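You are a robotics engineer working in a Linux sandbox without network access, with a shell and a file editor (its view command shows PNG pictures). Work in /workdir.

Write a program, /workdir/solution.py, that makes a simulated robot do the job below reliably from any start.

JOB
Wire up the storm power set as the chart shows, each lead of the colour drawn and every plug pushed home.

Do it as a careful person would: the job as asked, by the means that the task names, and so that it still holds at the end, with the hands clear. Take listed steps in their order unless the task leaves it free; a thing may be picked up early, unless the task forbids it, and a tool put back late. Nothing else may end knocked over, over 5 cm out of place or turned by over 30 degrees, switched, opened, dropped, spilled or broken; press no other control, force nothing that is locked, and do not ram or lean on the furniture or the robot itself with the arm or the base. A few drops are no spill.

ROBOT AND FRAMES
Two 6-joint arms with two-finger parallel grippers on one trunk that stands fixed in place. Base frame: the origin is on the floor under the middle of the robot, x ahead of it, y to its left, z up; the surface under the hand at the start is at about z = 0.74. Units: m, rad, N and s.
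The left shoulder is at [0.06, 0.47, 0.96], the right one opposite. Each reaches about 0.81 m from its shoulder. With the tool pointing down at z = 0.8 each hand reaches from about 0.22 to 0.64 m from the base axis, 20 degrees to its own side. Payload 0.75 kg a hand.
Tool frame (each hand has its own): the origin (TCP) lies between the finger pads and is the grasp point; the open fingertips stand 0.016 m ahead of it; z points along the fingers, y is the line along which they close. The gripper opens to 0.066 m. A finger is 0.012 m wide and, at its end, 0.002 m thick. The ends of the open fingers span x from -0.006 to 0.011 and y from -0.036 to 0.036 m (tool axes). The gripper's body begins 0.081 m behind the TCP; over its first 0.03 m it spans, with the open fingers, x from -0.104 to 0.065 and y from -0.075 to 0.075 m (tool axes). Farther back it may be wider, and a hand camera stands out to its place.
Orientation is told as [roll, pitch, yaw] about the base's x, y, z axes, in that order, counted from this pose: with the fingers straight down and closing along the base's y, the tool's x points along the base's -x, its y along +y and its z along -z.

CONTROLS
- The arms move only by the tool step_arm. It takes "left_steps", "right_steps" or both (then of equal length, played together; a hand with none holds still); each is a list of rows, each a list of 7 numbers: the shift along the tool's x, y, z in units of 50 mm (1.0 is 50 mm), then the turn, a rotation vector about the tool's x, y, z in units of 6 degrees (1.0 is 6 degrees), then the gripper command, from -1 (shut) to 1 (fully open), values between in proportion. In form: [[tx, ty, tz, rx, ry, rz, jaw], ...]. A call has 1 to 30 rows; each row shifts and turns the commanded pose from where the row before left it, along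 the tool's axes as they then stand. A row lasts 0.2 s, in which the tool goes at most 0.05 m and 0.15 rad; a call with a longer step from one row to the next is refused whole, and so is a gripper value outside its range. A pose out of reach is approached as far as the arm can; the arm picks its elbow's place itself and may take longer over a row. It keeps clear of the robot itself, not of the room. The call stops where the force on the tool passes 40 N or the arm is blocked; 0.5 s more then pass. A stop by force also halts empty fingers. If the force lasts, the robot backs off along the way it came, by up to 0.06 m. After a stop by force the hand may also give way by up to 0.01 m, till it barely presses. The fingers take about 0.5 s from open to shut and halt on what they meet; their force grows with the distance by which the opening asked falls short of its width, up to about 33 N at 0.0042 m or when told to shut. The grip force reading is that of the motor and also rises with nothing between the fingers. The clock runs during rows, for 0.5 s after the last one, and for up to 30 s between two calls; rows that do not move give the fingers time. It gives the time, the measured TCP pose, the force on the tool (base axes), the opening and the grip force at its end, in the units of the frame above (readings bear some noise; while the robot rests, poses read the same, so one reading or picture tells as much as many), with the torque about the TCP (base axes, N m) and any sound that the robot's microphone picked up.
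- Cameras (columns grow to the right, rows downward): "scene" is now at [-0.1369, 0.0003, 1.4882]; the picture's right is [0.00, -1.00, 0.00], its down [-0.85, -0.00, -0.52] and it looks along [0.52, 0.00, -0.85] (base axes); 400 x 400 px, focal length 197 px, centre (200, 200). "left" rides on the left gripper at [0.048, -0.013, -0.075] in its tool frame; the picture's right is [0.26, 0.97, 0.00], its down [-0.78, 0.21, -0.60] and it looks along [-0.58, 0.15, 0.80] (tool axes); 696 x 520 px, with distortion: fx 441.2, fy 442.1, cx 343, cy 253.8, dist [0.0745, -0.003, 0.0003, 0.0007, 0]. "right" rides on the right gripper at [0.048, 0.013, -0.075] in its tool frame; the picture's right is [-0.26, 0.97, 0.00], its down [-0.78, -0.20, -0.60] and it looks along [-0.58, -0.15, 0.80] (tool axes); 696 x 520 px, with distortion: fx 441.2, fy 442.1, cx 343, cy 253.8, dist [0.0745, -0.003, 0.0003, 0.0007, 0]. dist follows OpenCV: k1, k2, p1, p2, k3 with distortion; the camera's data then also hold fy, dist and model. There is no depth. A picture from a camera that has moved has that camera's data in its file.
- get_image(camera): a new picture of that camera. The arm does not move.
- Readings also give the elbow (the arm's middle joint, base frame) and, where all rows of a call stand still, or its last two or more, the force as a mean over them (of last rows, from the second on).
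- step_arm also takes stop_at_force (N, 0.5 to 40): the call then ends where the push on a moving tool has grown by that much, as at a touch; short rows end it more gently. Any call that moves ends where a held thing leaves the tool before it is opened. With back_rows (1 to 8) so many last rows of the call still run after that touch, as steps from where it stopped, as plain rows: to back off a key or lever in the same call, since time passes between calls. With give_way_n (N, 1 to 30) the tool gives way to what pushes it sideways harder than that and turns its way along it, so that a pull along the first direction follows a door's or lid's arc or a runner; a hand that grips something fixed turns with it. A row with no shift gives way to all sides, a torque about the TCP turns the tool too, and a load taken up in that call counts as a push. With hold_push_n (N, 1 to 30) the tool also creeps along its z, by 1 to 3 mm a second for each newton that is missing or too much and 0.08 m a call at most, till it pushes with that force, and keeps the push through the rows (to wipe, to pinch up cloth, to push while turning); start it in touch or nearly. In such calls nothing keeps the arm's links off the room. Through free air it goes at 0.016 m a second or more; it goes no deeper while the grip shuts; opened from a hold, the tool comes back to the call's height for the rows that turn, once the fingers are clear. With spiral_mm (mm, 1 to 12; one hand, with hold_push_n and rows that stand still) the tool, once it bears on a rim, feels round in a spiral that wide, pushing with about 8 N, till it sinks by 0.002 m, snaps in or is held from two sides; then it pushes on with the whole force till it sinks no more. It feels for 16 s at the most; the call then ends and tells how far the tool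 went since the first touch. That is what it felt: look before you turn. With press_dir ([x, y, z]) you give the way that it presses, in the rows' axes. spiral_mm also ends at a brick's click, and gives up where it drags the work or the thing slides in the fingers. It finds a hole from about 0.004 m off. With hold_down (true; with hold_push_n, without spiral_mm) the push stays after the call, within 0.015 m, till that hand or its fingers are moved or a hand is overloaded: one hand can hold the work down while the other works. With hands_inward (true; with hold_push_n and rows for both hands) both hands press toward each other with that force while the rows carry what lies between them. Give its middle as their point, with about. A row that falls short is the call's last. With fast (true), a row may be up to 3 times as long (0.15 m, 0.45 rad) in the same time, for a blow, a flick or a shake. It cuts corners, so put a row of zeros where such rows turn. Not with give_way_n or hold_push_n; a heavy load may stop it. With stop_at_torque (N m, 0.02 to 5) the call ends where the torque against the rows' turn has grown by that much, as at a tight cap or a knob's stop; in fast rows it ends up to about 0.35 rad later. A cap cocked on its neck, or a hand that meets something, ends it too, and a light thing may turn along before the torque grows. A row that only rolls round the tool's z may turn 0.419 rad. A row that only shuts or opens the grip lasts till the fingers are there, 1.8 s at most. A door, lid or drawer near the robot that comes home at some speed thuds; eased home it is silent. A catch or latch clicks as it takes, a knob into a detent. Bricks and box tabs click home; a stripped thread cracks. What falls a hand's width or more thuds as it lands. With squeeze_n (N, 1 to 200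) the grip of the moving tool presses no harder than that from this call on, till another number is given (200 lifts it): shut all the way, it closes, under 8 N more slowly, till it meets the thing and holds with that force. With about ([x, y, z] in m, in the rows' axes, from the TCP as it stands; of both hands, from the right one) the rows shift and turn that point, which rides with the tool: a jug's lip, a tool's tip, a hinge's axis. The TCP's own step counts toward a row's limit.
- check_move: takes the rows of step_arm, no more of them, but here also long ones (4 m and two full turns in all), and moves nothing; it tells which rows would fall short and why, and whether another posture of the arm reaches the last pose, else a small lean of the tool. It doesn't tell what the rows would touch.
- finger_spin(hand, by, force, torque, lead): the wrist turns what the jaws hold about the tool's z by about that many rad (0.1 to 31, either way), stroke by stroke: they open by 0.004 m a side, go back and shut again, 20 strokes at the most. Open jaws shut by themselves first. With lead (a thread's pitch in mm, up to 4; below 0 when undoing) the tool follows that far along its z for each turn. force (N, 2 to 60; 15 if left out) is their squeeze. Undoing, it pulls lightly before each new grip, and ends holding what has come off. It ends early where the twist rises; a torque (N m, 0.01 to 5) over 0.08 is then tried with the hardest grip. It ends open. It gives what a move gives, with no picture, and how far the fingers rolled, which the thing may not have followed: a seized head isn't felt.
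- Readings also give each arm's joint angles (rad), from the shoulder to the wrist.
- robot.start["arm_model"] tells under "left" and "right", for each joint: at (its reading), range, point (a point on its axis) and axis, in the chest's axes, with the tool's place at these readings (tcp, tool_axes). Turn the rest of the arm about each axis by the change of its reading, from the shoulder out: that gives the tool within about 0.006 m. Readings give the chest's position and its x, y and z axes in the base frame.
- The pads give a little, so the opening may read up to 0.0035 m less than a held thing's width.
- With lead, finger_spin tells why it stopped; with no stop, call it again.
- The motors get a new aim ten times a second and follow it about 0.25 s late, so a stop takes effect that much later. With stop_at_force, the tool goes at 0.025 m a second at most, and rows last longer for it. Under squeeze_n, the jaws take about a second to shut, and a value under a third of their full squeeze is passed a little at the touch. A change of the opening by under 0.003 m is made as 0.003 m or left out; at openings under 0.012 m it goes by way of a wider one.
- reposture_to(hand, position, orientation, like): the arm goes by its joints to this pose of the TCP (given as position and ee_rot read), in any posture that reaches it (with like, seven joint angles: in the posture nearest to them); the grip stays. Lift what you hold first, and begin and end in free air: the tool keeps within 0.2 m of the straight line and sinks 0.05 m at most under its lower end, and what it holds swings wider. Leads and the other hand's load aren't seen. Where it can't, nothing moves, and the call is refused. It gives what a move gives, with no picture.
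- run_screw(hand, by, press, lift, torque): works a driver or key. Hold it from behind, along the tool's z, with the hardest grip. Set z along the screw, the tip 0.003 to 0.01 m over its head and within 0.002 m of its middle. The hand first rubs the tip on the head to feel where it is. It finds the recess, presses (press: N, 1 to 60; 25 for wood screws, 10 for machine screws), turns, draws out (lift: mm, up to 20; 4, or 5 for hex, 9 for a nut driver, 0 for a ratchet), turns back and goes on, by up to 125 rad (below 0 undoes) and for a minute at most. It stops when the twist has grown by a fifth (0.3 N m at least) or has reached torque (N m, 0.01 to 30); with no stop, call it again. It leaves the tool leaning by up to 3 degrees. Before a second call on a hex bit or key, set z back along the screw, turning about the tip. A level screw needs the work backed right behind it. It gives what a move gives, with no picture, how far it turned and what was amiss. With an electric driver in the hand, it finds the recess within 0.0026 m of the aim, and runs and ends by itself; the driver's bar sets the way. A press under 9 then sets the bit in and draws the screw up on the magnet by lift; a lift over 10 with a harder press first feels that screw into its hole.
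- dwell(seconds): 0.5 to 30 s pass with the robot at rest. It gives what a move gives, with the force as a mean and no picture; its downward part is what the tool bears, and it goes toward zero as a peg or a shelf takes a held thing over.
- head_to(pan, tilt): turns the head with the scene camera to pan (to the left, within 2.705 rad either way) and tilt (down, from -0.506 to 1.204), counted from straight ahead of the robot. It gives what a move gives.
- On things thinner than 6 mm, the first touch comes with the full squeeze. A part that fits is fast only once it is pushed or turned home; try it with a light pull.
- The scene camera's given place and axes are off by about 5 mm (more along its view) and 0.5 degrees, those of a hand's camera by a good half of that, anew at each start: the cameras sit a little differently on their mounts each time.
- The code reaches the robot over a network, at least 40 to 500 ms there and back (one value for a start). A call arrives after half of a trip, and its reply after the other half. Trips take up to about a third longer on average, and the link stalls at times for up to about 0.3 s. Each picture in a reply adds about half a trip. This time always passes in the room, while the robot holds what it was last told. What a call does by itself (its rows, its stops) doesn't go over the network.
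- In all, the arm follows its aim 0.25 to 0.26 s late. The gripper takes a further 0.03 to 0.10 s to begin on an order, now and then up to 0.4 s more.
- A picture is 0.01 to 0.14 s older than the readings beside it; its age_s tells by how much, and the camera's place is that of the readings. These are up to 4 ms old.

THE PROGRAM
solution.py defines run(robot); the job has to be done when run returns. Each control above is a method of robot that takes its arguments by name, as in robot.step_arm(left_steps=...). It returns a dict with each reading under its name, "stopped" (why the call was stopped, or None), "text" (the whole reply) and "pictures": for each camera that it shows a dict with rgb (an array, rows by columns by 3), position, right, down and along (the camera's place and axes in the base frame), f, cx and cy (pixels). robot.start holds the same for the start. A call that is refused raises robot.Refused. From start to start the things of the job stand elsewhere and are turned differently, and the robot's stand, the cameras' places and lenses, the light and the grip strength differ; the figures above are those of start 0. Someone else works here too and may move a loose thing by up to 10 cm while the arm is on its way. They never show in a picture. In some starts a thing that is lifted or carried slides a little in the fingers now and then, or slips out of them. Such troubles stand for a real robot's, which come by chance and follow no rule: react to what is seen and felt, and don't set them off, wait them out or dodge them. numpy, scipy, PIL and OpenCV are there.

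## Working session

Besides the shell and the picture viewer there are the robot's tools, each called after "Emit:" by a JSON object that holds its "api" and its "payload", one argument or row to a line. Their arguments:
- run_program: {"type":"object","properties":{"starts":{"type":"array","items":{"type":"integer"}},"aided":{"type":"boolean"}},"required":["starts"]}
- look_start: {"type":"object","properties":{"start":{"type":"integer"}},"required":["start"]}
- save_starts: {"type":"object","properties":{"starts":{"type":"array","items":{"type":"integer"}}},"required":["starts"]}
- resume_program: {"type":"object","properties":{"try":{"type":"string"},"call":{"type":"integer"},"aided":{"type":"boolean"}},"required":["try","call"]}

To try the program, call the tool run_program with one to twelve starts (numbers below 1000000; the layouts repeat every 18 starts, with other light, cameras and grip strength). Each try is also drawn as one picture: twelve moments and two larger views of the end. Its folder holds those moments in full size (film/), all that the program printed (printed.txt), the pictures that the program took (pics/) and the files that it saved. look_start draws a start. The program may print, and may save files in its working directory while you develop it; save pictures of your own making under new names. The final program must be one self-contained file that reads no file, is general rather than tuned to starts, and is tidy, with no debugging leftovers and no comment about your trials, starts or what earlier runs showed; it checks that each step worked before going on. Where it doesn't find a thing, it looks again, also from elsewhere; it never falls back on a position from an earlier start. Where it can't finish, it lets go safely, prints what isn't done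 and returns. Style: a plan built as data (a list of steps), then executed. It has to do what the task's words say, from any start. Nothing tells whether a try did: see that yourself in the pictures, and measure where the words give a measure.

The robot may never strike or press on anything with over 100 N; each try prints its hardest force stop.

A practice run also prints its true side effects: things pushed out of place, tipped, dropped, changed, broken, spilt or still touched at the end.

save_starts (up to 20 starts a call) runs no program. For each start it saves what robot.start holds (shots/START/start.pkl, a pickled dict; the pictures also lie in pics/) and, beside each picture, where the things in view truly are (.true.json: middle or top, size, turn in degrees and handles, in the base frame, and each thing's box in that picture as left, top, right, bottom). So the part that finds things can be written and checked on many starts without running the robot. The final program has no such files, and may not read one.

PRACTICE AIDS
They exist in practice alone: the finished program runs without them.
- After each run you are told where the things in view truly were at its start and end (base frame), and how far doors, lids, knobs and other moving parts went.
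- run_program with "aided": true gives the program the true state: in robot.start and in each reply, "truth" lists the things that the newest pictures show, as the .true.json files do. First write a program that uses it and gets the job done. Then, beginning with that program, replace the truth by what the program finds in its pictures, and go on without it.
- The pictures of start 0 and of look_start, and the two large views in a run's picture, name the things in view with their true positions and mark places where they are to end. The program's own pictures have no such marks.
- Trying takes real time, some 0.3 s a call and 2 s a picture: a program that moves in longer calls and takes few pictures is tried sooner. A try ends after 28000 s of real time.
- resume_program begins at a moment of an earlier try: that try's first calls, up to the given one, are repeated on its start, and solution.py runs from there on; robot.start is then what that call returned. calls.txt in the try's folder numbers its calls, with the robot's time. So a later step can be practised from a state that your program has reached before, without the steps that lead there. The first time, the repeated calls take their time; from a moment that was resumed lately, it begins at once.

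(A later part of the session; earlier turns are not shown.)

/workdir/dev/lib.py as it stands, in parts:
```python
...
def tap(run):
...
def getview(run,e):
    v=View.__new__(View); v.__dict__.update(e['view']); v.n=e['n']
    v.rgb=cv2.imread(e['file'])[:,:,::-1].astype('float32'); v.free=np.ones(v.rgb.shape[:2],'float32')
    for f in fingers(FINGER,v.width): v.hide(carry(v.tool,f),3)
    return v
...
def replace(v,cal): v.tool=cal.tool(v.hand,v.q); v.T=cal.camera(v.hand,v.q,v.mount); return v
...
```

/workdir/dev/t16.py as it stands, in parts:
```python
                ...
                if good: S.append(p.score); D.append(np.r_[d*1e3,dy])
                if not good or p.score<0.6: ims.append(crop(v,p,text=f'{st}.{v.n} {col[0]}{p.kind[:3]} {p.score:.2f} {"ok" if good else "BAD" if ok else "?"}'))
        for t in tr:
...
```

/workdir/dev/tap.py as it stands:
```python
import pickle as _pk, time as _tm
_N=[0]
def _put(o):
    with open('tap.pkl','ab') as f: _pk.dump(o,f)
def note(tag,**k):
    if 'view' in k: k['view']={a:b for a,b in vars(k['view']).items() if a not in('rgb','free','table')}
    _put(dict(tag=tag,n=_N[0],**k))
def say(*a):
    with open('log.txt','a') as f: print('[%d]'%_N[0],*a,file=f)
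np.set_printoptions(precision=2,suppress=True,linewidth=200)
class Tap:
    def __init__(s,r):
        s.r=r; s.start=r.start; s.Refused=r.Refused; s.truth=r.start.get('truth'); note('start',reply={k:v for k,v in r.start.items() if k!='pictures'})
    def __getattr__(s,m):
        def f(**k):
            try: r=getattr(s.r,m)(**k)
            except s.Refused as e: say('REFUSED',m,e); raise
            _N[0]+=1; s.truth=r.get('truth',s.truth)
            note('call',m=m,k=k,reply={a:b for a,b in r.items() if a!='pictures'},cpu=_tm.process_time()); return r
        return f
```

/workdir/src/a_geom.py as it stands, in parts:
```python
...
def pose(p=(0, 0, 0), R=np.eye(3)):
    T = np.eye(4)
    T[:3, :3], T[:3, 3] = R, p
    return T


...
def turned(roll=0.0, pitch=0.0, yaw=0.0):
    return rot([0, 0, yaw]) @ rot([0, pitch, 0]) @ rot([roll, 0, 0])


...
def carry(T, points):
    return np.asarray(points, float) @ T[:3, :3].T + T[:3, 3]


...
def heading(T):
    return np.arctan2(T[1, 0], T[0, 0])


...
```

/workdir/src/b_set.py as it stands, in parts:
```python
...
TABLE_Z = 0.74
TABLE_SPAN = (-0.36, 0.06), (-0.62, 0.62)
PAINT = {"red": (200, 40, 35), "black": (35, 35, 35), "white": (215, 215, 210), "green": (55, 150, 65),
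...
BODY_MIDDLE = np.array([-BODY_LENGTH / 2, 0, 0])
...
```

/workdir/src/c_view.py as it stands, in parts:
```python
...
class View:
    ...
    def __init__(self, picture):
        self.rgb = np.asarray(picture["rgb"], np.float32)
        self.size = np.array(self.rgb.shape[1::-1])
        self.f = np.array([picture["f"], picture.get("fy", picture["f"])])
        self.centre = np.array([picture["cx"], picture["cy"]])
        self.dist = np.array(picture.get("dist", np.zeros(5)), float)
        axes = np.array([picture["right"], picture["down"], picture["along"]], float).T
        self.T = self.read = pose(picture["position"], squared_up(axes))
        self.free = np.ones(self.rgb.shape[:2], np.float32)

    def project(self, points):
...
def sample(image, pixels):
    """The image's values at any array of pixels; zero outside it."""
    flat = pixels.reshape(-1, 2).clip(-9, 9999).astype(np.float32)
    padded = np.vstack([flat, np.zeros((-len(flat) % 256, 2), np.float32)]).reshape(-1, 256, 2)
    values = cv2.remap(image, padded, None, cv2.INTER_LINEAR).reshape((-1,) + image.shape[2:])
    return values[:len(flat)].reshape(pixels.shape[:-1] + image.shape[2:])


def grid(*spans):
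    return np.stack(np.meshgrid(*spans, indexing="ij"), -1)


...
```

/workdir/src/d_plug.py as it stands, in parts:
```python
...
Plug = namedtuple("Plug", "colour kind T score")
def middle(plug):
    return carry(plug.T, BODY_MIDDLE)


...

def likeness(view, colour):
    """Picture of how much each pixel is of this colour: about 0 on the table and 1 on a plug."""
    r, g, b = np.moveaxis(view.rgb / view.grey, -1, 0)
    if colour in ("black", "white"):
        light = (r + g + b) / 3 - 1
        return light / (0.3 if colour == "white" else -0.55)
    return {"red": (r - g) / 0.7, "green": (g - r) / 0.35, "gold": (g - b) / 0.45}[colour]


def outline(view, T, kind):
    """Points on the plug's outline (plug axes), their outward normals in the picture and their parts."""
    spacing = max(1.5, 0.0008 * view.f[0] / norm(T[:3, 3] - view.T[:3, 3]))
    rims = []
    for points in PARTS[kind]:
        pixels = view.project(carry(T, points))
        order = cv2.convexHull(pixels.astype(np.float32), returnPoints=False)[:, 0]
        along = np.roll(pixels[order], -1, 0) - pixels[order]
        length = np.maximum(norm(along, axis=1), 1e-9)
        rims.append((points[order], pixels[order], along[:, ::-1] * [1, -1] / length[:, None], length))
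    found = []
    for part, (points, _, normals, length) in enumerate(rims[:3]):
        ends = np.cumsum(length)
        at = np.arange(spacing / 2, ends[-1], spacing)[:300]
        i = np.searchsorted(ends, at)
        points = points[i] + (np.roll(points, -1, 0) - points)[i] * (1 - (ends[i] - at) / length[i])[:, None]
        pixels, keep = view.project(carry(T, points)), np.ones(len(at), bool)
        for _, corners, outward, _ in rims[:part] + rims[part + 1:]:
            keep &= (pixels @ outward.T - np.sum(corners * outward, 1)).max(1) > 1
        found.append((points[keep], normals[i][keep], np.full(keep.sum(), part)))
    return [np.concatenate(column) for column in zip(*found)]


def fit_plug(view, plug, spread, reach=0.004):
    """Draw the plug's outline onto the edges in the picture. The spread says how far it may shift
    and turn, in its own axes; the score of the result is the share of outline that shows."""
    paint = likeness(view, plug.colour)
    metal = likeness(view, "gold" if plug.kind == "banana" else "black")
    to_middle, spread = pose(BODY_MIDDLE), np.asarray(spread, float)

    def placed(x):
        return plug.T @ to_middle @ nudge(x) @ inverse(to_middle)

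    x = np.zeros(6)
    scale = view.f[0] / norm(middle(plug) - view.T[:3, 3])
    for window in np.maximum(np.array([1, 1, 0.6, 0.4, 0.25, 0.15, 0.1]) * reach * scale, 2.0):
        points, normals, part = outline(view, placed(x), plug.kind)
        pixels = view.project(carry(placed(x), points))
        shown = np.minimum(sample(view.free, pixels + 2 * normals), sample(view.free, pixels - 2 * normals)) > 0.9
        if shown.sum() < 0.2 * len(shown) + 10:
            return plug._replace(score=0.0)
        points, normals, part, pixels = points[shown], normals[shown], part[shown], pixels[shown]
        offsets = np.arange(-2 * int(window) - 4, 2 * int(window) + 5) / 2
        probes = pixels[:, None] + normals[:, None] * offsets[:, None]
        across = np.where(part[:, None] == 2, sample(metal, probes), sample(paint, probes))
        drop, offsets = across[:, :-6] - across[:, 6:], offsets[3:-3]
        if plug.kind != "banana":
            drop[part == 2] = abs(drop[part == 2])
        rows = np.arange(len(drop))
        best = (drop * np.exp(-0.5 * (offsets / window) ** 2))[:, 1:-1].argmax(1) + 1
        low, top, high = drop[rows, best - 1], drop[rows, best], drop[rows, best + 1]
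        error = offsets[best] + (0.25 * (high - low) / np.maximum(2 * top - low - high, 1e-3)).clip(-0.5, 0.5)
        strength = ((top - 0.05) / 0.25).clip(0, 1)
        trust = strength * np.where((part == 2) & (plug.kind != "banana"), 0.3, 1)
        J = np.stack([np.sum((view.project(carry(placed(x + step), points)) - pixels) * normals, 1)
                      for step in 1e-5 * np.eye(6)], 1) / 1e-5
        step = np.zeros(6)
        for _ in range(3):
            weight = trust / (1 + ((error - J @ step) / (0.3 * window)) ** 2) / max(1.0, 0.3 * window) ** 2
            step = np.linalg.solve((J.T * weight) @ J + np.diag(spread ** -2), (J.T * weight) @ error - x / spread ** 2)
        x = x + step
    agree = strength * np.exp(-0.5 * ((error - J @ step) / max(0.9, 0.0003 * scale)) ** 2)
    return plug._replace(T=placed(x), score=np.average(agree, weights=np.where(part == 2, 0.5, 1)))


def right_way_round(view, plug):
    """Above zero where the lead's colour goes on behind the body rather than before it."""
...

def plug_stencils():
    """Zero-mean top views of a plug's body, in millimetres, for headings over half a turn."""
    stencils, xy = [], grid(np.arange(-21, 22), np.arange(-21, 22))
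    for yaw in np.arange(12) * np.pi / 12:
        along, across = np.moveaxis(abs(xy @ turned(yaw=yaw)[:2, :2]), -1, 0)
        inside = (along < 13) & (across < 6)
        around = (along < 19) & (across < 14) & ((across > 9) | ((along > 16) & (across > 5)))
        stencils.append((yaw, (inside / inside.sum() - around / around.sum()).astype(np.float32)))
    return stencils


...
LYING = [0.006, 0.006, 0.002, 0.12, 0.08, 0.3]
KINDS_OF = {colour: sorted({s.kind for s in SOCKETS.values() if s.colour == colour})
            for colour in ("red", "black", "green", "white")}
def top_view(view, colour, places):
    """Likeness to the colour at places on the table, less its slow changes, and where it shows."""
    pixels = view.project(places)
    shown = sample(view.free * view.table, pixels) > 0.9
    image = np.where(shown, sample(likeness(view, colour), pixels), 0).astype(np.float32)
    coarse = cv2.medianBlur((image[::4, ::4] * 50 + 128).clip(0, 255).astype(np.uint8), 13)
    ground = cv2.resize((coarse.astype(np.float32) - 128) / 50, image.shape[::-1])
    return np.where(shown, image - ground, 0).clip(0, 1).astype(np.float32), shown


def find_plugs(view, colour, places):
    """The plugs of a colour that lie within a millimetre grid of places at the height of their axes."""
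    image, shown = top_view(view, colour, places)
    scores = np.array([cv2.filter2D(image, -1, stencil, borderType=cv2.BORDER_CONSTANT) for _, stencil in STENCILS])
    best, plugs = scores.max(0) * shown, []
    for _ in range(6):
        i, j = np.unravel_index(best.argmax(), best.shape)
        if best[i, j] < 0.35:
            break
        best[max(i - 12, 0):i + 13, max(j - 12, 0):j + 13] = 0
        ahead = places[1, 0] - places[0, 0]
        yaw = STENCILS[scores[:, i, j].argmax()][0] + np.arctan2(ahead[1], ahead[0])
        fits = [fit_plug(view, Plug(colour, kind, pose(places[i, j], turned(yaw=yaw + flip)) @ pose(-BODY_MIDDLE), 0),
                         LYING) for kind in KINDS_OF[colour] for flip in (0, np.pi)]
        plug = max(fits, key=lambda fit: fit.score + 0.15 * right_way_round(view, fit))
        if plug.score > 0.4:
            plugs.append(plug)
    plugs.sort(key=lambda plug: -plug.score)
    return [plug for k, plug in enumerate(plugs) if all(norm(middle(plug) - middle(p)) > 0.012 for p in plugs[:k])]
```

View /workdir/v/a.png

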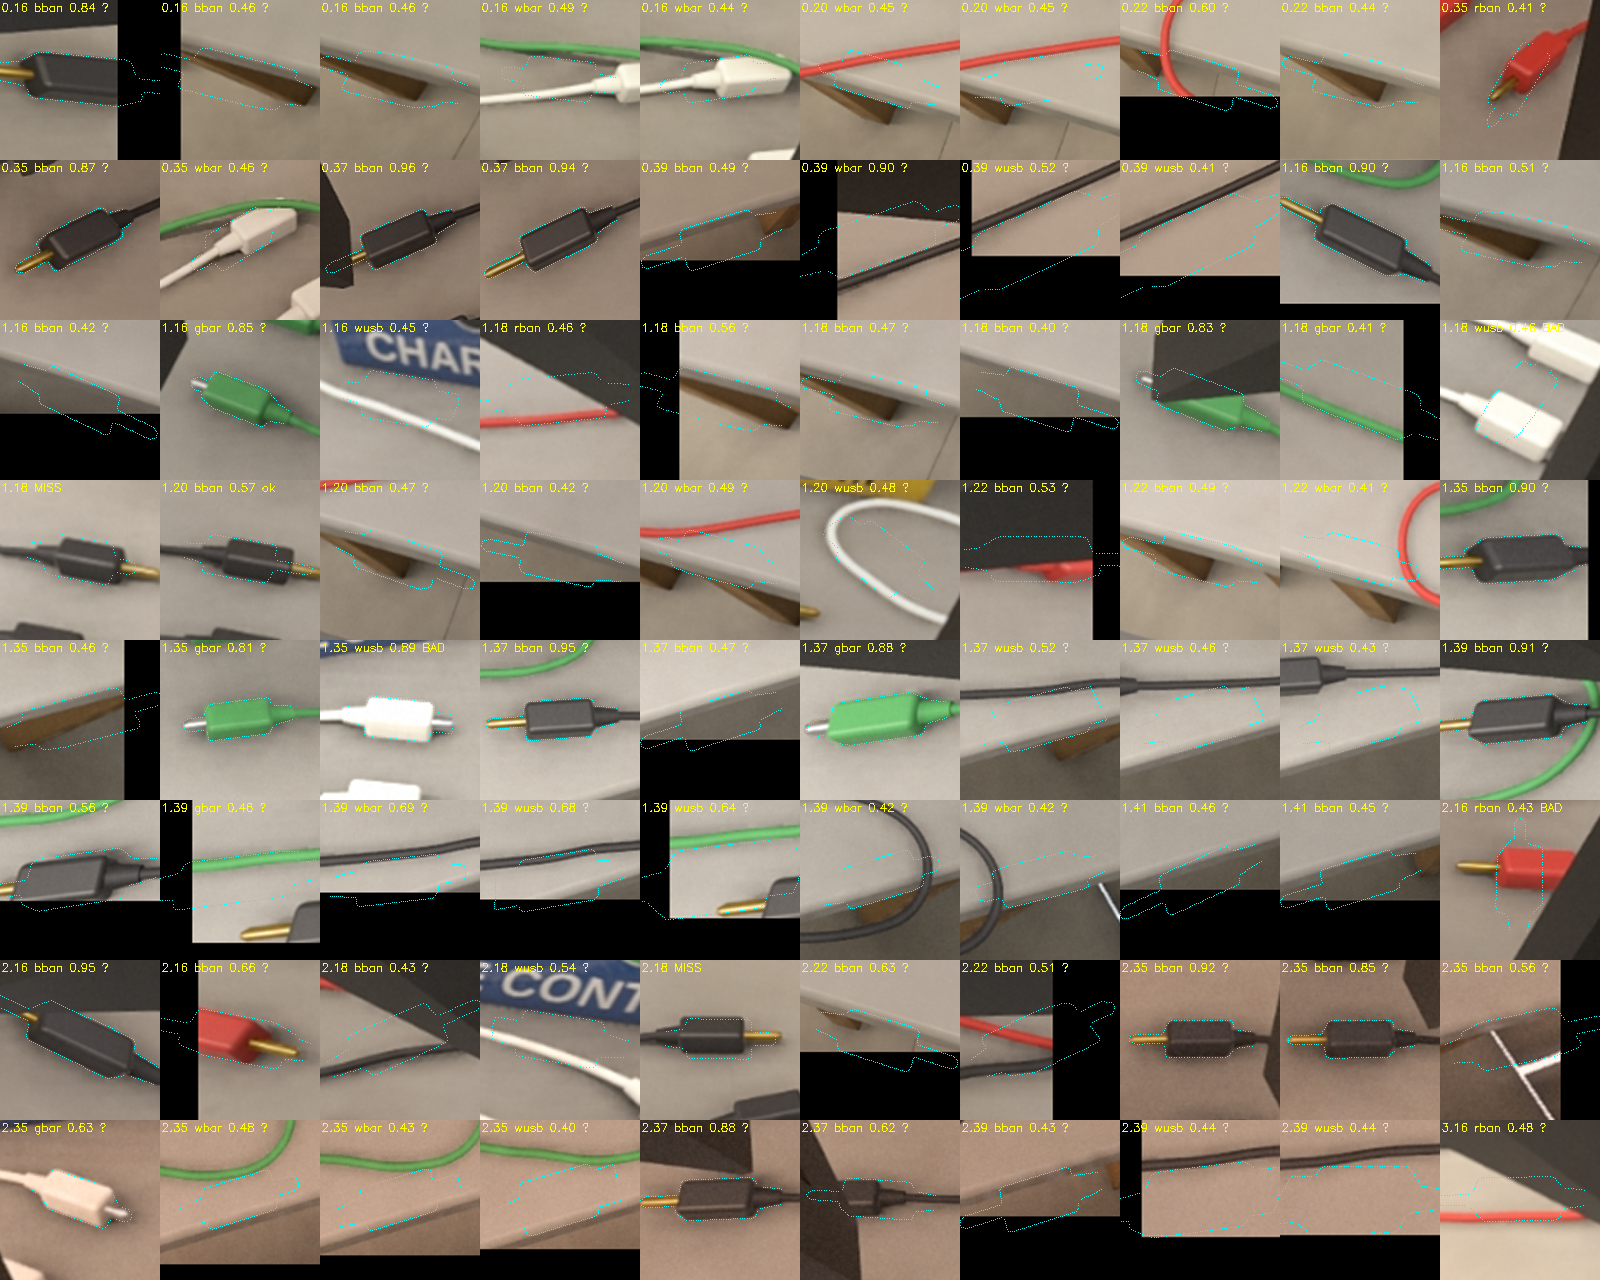

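```bash
cd /workdir/src; python3 - <<'E'
s=open('d_plug.py').read()
a=s.index("def likeness"); b=s.index("def outline")
s=s[:a]+'''def likeness(view, colour):
    """Picture of how much each pixel is of this colour: about 0 on the table and 1 on a plug."""
    if colour not in view.likeness:
        r, g, b = cv2.split(view.rgb / view.grey)
        measure = {"red": lambda: (r - g) / 0.7, "green": lambda: (g - r) / 0.35, "gold": lambda: (g - b) / 0.45,
                   "black": lambda: (1 - np.maximum(r, g)) / 0.55, "white": lambda: (np.minimum(r, g) - 1) / 0.3}
        view.likeness[colour] = measure[colour]()
    return view.likeness[colour]


'''+s[b:]
s=s.replace('''def fit_plug(view, plug, spread, reach=0.004):''','''def fit_plug(view, plug, spread, windows=(4, 3, 2, 1.2, 0.7, 0.4)):''')
s=s.replace("np.maximum(np.array([1, 1, 0.6, 0.4, 0.25, 0.15, 0.1]) * reach * scale, 2.0)","np.maximum(np.array(windows) * 0.001 * scale, 2.0)")
s=s.replace("        points, normals, part, pixels = points[shown]","        hidden = np.bincount(part[~shown], minlength=3)\n        points, normals, part, pixels = points[shown]")
s=s.replace('''        J = np.stack([np.sum((view.project(carry(placed(x + step), points)) - pixels) * normals, 1)
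                      for step in 1e-5 * np.eye(6)], 1) / 1e-5
''','''        moved = view.project([carry(placed(x + step), points) for step in 1e-5 * np.eye(6)])
        J = np.sum((moved - pixels) * normals, -1).T / 1e-5
''')
s=s.replace("/ (0.3 * window)) ** 2)","/ (0.5 * window)) ** 2)")
s=s.replace('''    return plug._replace(T=placed(x), score=np.average(agree, weights=np.where(part == 2, 0.5, 1)))
''','''    shares = (np.bincount(part, agree, 3) + 0.5 * hidden + 0.5) / (np.bincount(part, minlength=3) + hidden + 1)
    filled = sample(paint, view.project(carry(placed(x), grid(np.linspace(-0.034, -0.003, 12), [-0.002, 0.002], [0]))))
    fill = 1.0 if plug.colour == "white" else np.clip(np.percentile(filled, 70) / 0.5, 0, 1)
    return plug._replace(T=placed(x), score=fill * shares @ ([0.5, 0.25, 0.25] if plug.kind == "banana" else [0.6, 0.3, 0.1]))
''')
a=s.index("        fits = [fit_plug")
s=s[:a]+'''        guesses = [Plug(colour, KINDS_OF[colour][0], pose(places[i, j], turned(yaw=yaw + flip)) @ pose(-BODY_MIDDLE), 0)
                   for flip in (0, np.pi)]
        plug = max((fit_plug(view, guess, LYING, (4, 3, 1.5)) for guess in guesses),
                   key=lambda fit: fit.score + 0.2 * right_way_round(view, fit))
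        if plug.score > 0.4:
            plugs.append(settle(view, plug, places[i, j, 2]))
    plugs = sorted((plug for plug in plugs if plug.score > 0.55), key=lambda plug: -plug.score)
    return [plug for k, plug in enumerate(plugs) if all(norm(middle(plug) - middle(p)) > 0.012 for p in plugs[:k])]


def settle(view, plug, height):
    """The best fit of any kind of this colour, starting from lying flat near the plug's pose."""
    eye = view.T[:3, 3]
    flat = pose(eye + (middle(plug) - eye) * (height - eye[2]) / (middle(plug) - eye)[2], turned(yaw=heading(plug.T)))
    best = plug._replace(score=0.0)
    for slide in (0, 0.005, -0.005):
        for kind in KINDS_OF[plug.colour]:
            guess = Plug(plug.colour, kind, flat @ pose([slide, 0, 0] - BODY_MIDDLE), 0)
            best = max(best, fit_plug(view, guess, LYING), key=lambda fit: fit.score)
        if best.score > 0.8:
            break
    return best


'''
s=s.replace("    for _ in range(6):\n        i, j","    for _ in range(7):\n        i, j").replace("best[i, j] < 0.35","best[i, j] < 0.4")
s=s.replace("    return np.where(shown, image - ground, 0).clip(0, 1).astype(np.float32), shown","    return np.where(shown, (image - ground) / 0.7, 0).clip(0, 1).astype(np.float32), shown")
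open('d_plug.py','w').write(s)
s=open('c_view.py').read()
s=s.replace("        self.free = np.ones(self.rgb.shape[:2], np.float32)\n","        self.free, self.likeness = np.ones(self.rgb.shape[:2], np.float32), {}\n")
open('c_view.py','w').write(s)
s=open('b_set.py').read(); open('b_set.py','w').write(s.replace("(-0.36, 0.06)","(-0.33, 0.06)"))
s=open('../dev/lib.py').read(); open('../dev/lib.py','w').write(s.replace("v.n=e['n']","v.n=e['n']; v.likeness={}"))
s=open('../dev/tap.py').read(); open('../dev/tap.py','w').write(s.replace("'table')","'table','likeness')"))
s=open('../dev/t16.py').read(); open('../dev/t16.py','w').write(s.replace("if not good or p.score<0.6:","if (ok and not good) or p.score<0.72:"))
E
cd ../dev; rm ../v/a.png; python3 t16.py 0,1,2,3,4,5,6,7,8
```

```text
0 13 [-4.21  5.04  1.56  0.6 ] [2.51 0.78 1.1  3.7 ]
1 12 [ 1.95 -5.44 -0.4  -1.01] [1.41 1.14 0.93 3.22]
2 16 [2.76 3.16 0.91 0.05] [1.18 0.56 1.45 2.12]
3 15 [-4.64  0.87  0.57  1.07] [1.1  0.93 1.28 1.3 ]
4 17 [-3.02 -2.96  0.84  1.4 ] [3.56 1.38 1.34 1.23]
5 12 [-1.12  1.22 -1.58 -0.08] [0.61 0.81 1.19 1.88]
6 10 [6.06 1.98 1.06 1.08] [1.08 0.58 1.31 1.25]
7 19 [ 3.52  2.63 -0.76 -0.23] [2.29 0.95 1.24 3.17]
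8 14 [ 0.86  0.46 -0.14 -0.22] [1.77 0.93 0.94 2.27]
[0.59 0.71 0.8  0.85 0.89] 2.762531427236704 52
```

View /workdir/v/a.png

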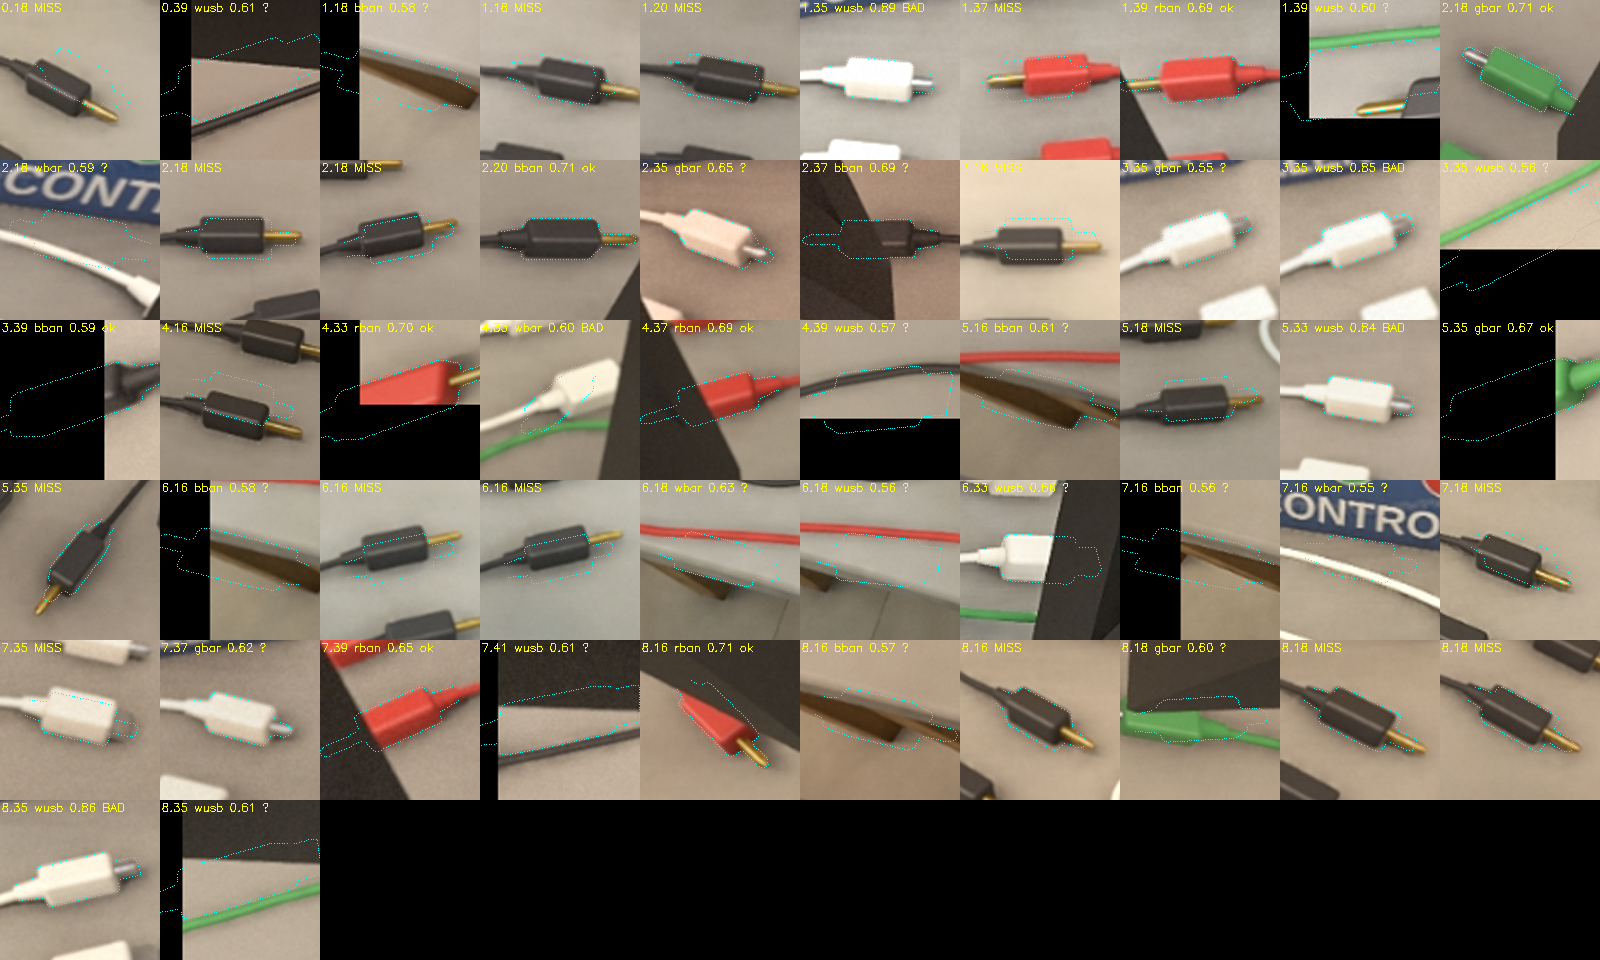

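```bash
cd /workdir/src; python3 - <<'E'
s=open('d_plug.py').read()
a=s.index("def plug_stencils"); b=s.index("LYING =")
s=s[:a]+'''def blobs(image):
    """How much each place of a millimetre map stands out from all sides as a plug's body does,
    and the heading, within half a turn, at which it does so most."""
    def moved(layer, by):
        return cv2.warpAffine(layer, np.array([[1, 0, -by[1]], [0, 1, -by[0]]]), layer.shape[::-1])

    soft, scores = cv2.GaussianBlur(cv2.resize(image, None, fx=0.5, fy=0.5, interpolation=cv2.INTER_AREA), (0, 0), 1.3), []
    for yaw in np.arange(12) * np.pi / 12:
        along, across = turned(yaw=yaw)[:2, :2].T / 2
        inside = (soft + moved(soft, 8 * along) + moved(soft, -8 * along)) / 3
        around = [(moved(soft, a * along + b * across) + moved(soft, c * along + d * across)) / 2
                  for a, b, c, d in ((7, 15, -7, 15), (7, -15, -7, -15), (24, 6, 24, -6), (-24, 6, -24, -6))]
        scores.append(inside - 0.5 * np.max(around, 0) - 0.5 * np.mean(around, 0))
    return np.max(scores, 0), np.argmax(scores, 0) * np.pi / 12


'''+s[b:]
a=s.index("    image, shown = top_view"); b=s.index("        guesses = [")
s=s[:a]+'''    (best, yaws), places, plugs = blobs(top_view(view, colour, places)), places[::2, ::2], []
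    ahead = places[1, 0] - places[0, 0]
    for _ in range(6):
        i, j = np.unravel_index(best.argmax(), best.shape)
        if best[i, j] < 0.45:
            break
        best[max(i - 7, 0):i + 8, max(j - 7, 0):j + 8] = 0
        yaw = yaws[i, j] + np.arctan2(ahead[1], ahead[0])
'''+s[b:]
s=s.replace("    return np.where(shown, (image - ground) / 0.7, 0).clip(0, 1).astype(np.float32), shown","    return np.where(shown, image - ground, 0).clip(0, 1).astype(np.float32)").replace("less its slow changes, and where it shows.","less its slow changes.")
s=s.replace("if plug.score > 0.4:","if plug.score > 0.3:")
s=s.replace('''    fill = 1.0 if plug.colour == "white" else np.clip(np.percentile(filled, 70) / 0.5, 0, 1)
''','''    fill = np.clip(np.percentile(filled, 70) / (0.25 if plug.colour == "white" else 0.6), 0, 1)
''')
s=s.replace('"green": lambda: (g - r) / 0.35','"green": lambda: (g - np.maximum(r, b)) / 0.35')
open('d_plug.py','w').write(s)
E
cd ../dev; rm ../v/a.png; python3 t16.py 0,1,2,3,4,5,6,7,8
```

```text
0 15 [-4.74  5.14  1.79  0.51] [2.63 0.77 1.08 2.93]
1 17 [ 1.46 -5.51 -0.02 -0.62] [1.73 1.18 0.96 3.36]
2 18 [2.63 3.13 0.98 0.19] [1.17 0.5  1.35 2.11]
3 18 [-4.74  0.79  0.73  0.8 ] [1.36 1.11 1.25 1.63]
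4 19 [-3.82 -2.84  1.09  0.79] [3.99 1.37 1.23 1.48]
5 18 [-1.24  1.24 -1.08  0.49] [0.63 0.67 1.18 2.21]
6 10 [6.19 2.09 0.76 1.17] [1.07 0.52 1.1  1.34]
7 21 [ 3.19  2.57 -0.41 -0.46] [2.46 0.94 1.25 2.85]
8 15 [ 1.09  0.31  0.07 -0.53] [1.48 0.86 1.02 2.25]
[0.6  0.71 0.82 0.85 0.89] 2.167563717181866 31
```

View /workdir/v/a.png

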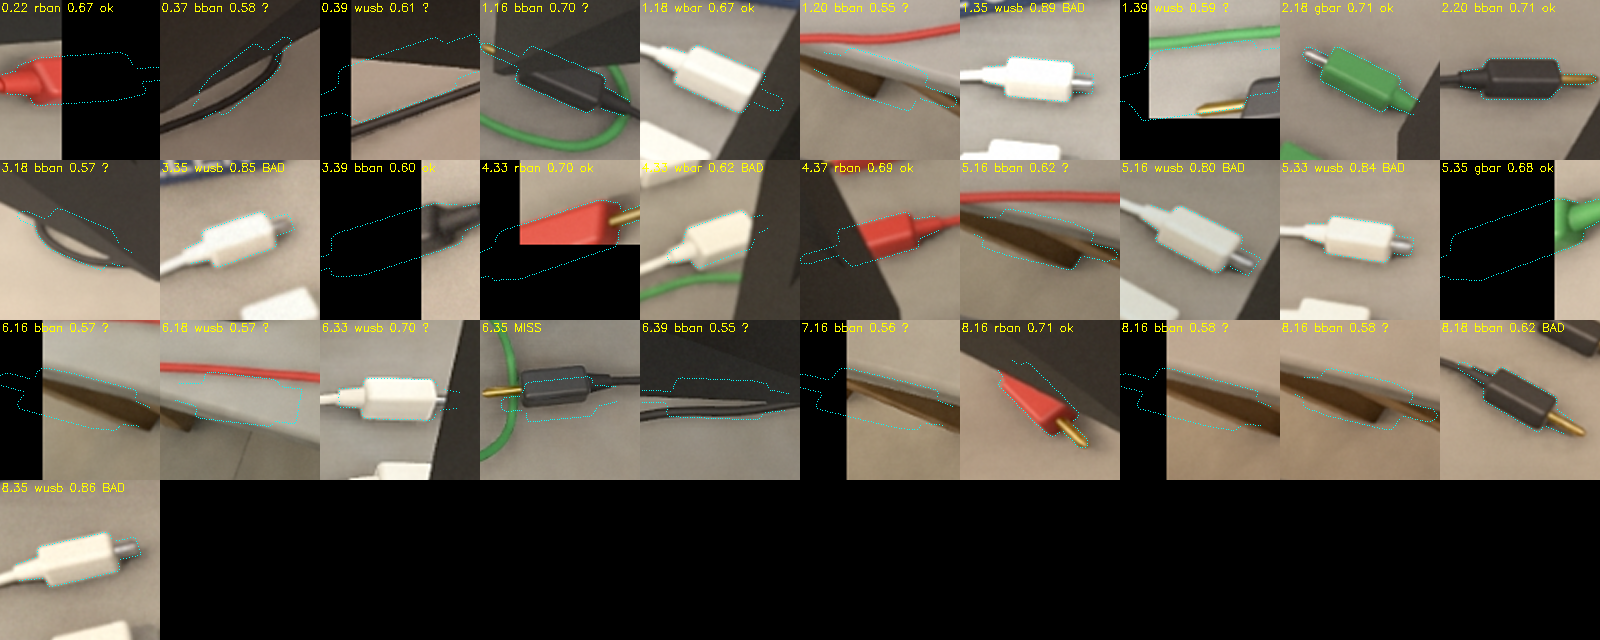

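```bash
cd /workdir && ls && ls src dev runs | head -80 && cat dev/build.sh && cat src/head.py src/a_geom.py src/b_set.py
```

```text
__pycache__
dev
pics
runs
shots
solution.py
src
start0
v
dev:
build.sh
disc.py
discs.pkl
e1.py
geo.py
hdr.py
kin.py
lib.py
mont.py
t1.py
t10.py
t11.py
t12.py
t13.py
t14.py
t15.py
t16.py
t2.py
t3.py
t4.py
t5.py
t6.py
t7.py
t8.py
t9.py
tap.py

runs:
002_start0
003_start0
003_start13
003_start6
004_start0
005_start0
006_start0
006_start20
006_start40
007_start0
007_start14
007_start4
007_start7
008_start0
008_start4
008_start7
009_start0
009_start4
009_start7
010_start0
010_start1
010_start2
010_start3
010_start4
010_start5
010_start6
010_start7
010_start8

src:
a_geom.py
b_set.py
c_view.py
d_plug.py
e_hand.py
f_cell.py
head.py
#!/bin/bash
# build.sh [experiment file]: development build; build.sh final: tidy build
cd /workdir
if [ "$1" = final ]; then cat src/head.py src/[a-z]_*.py | grep -v '#D$' > solution.py
elif [ -n "$1" ]; then cat src/head.py dev/tap.py src/[a-y]_*.py $1 > solution.py
else cat src/head.py dev/tap.py src/[a-z]_*.py > solution.py; fi
python3 -m py_compile solution.py && wc -l solution.py
from collections import namedtuple

import cv2
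import numpy as np
from numpy.linalg import norm
from scipy.linalg import block_diag
from scipy.spatial.transform import Rotation
from scipy.special import ndtr

# ---------------------------------------------------------------- rigid poses (4 x 4)

def rot(vector):
    return cv2.Rodrigues(np.asarray(vector, float))[0]


def rotvec(R):
    return Rotation.from_matrix(R).as_rotvec()


def cross(a, b):
    return np.array([a[1] * b[2] - a[2] * b[1], a[2] * b[0] - a[0] * b[2], a[0] * b[1] - a[1] * b[0]])


def pose(p=(0, 0, 0), R=np.eye(3)):
    T = np.eye(4)
    T[:3, :3], T[:3, 3] = R, p
    return T


def nudge(x):
    """Pose from a shift and a rotation vector."""
    return pose(x[:3], rot(x[3:6]))


def turned(roll=0.0, pitch=0.0, yaw=0.0):
    return rot([0, 0, yaw]) @ rot([0, pitch, 0]) @ rot([roll, 0, 0])


def inverse(T):
    return pose(-T[:3, 3] @ T[:3, :3], T[:3, :3].T)


def carry(T, points):
    return np.asarray(points, float) @ T[:3, :3].T + T[:3, 3]


def shifted(T, by):
    return pose(T[:3, 3] + by, T[:3, :3])


def gap(A, B):
    """Shift and rotation vector, in base axes, that take B to A."""
    return np.r_[A[:3, 3] - B[:3, 3], rotvec(A[:3, :3] @ B[:3, :3].T)]


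def blend(A, B, part):
    d = gap(B, A) * part
    return pose(A[:3, 3] + d[:3], rot(d[3:]) @ A[:3, :3])


def squared_up(M):
    u, _, vt = np.linalg.svd(M)
    return u @ vt


def wrap(angle):
    return (angle + np.pi) % (2 * np.pi) - np.pi


def heading(T):
    return np.arctan2(T[1, 0], T[0, 0])


DOWN = np.diag([-1.0, 1.0, -1.0])


def tool_pose(p, tilt=0.0, yaw=0.0, roll=0.0):
    """Fingers down, their tips swung by tilt toward yaw, the hand leaning sideways by roll."""
    return pose(p, turned(roll, 0, yaw) @ rot([0, -tilt, 0]) @ DOWN)


# ---------------------------------------------------------------- kinematics

JOINTS = [0, 1, 3, 4, 5, 6]


class Chain:
    """One arm's joints: waist, shoulder, elbow and a wrist whose three axes meet."""

    def __init__(self, start, hand):
        model = start["arm_model"][hand]
        chest = pose(start["chest position"], squared_up(np.array(start["chest axes"]).T))
        self.zero = np.array(model["at"], float)[JOINTS]
        self.limits = np.array(model["range"], float)[JOINTS]
        self.points = carry(chest, model["point"])[JOINTS]
        axes = np.array(model["axis"], float)[JOINTS] @ chest[:3, :3].T
        self.axes = axes / np.linalg.norm(axes, axis=1, keepdims=True)
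        self.tool = chest @ pose(model["tcp"], squared_up(np.array(model["tool_axes"]).T))
        self.wrist = carry(inverse(self.tool), self.points[4])

    def forward(self, q, jacobian=False):
        R, t, points, axes = np.eye(3), np.zeros(3), [], []
        for point, axis, angle in zip(self.points, self.axes, q - self.zero):
            points.append(R @ point + t)
            axes.append(R @ axis)
            R = R @ rot(axis * angle)
            t = points[-1] - R @ point
        T = pose(t, R) @ self.tool
        if not jacobian:
            return T
        return T, np.vstack([cross(np.transpose(axes), (T[:3, 3] - points).T), np.transpose(axes)])

    def refine(self, T, q, rounds=4, damping=1e-7):
        """Joint angles near q that give the pose T."""
        weight = np.array([1, 1, 1, 0.2, 0.2, 0.2])
        for _ in range(rounds):
            now, J = self.forward(q, True)
            J = J * weight[:, None]
            q = q + np.linalg.solve(J.T @ J + damping * np.eye(6), J.T @ (gap(T, now) * weight))
        return q

    def solve(self, T):
        """Joint angles for T with the elbow up and the wrist bent down; None out of reach."""
        def angle(axis, a, b):
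            return np.arctan2(axis @ cross(a, b), a @ b - (a @ axis) * (b @ axis))

        a, (_, shoulder, elbow, _, wrist, _) = self.axes, self.points
        upper, fore, goal = elbow - shoulder, wrist - elbow, carry(T, self.wrist) - shoulder
        cosine = (goal @ goal - upper @ upper - fore @ fore) / (2 * norm(upper) * norm(fore))
        if abs(cosine) > 0.995:
            return None
        d = np.zeros(6)
        d[0] = angle(a[0], wrist - shoulder, goal)
        d[2] = np.arccos(cosine) - angle(a[2], upper, fore)
        d[1] = angle(a[1], upper + rot(a[2] * d[2]) @ fore, rot(-a[0] * d[0]) @ goal)
        rest = (rot(a[0] * d[0]) @ rot(a[1] * d[1]) @ rot(a[2] * d[2])).T @ T[:3, :3] @ self.tool[:3, :3].T
        last = rest @ a[5]
        d[3] = angle(a[3], a[5], last)
        d[4] = angle(a[4], a[5], rot(-a[3] * d[3]) @ last)
        d[5] = angle(a[5], a[4], (rot(a[3] * d[3]) @ rot(a[4] * d[4])).T @ rest @ a[4])
        return wrap(self.zero + d)

    def margin(self, q):
        return min(np.min(q - self.limits[:, 0]), np.min(self.limits[:, 1] - q))


# ---------------------------------------------------------------- the power set

# Row axes: origin amid the controller's sockets, x into the devices, y to the left, z up.
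Socket = namedtuple("Socket", "device y colour kind")
SOCKETS = {
    "solar +": Socket("solar", 0.405, "red", "banana"),
    "solar -": Socket("solar", 0.365, "black", "banana"),
    "lamp": Socket("lamp", 0.215, "white", "barrel"),
    "SUN+": Socket("controller", 0.10, "red", "banana"),
    "SUN-": Socket("controller", 0.06, "black", "banana"),
    "LAMP": Socket("controller", 0.02, "white", "usb"),
    "FAN": Socket("controller", -0.02, "green", "barrel"),
    "BAT+": Socket("controller", -0.06, "red", "banana"),
    "BAT-": Socket("controller", -0.10, "black", "banana"),
    "fan": Socket("fan", -0.215, "green", "barrel"),
    "battery +": Socket("battery", -0.365, "red", "banana"),
    "battery -": Socket("battery", -0.405, "black", "banana"),
}
SOCKET_HEIGHT = 0.038
TABLE_Z = 0.74
TABLE_SPAN = (-0.33, 0.06), (-0.62, 0.62)
PAINT = {"red": (200, 40, 35), "black": (35, 35, 35), "white": (215, 215, 210), "green": (55, 150, 65),
         "solar": (160, 162, 158), "lamp": (195, 150, 20), "controller": (40, 65, 115),
         "fan": (205, 200, 195), "battery": (45, 45, 48), "hole": (15, 15, 15)}

# Plug axes: origin amid the body's front face, x along the pin, z up.
Kind = namedtuple("Kind", "half_width pin_length pin_half_width pin_half_height")
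KINDS = {"banana": Kind(0.0065, 0.016, 0.002, 0.002), "barrel": Kind(0.0065, 0.010, 0.00275, 0.00275),
         "usb": Kind(0.008, 0.009, 0.006, 0.00225)}
BODY_LENGTH, HALF_HEIGHT = 0.028, 0.0065
BODY_MIDDLE = np.array([-BODY_LENGTH / 2, 0, 0])

# One finger (tool axes, y counted from its pad).
FINGER = np.array([[-0.007, 0, 0.017], [0.007, 0, 0.017], [-0.007, 0.003, 0.017], [0.007, 0.003, 0.017],
                   [-0.022, 0, -0.06], [0.027, 0, -0.06], [-0.022, 0.03, -0.06], [0.027, 0.03, -0.06]])

# Boxes round the devices: x from, to, y from, to, top (row axes).
DEVICES = np.array([
    [0, 0.045, 0.333, 0.437, 0.034], [0.085, 0.25, 0.28, 0.49, 0.19],
    [0, 0.07, 0.173, 0.257, 0.033], [0.002, 0.07, 0.195, 0.235, 0.13], [0.012, 0.06, 0.181, 0.249, 0.13],
    [0, 0.06, -0.124, 0.124, 0.039], [0.1, 0.35, -0.35, 0.35, 0.36],
    [0, 0.07, -0.257, -0.173, 0.033], [0.016, 0.06, -0.277, -0.153, 0.145], [0.016, 0.06, -0.26, -0.17, 0.17],
    [-0.001, 0.065, -0.462, -0.309, 0.064]])

# Boxes round the gripper's rail, wrist, cameras and camera arm: from, to along the tool's x, y, z.
HAND_BOXES = [
    [-0.03, 0.03, -0.075, 0.075, -0.105, -0.078], [-0.035, 0.035, -0.035, 0.035, -0.23, -0.105],
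    [0.03, 0.065, -0.03, 0.03, -0.1, -0.072], [-0.104, -0.06, -0.025, 0.025, -0.14, -0.099],
    [-0.115, -0.104, -0.025, 0.025, -0.143, -0.12], [-0.06, -0.035, -0.025, 0.025, -0.135, -0.105]]
```

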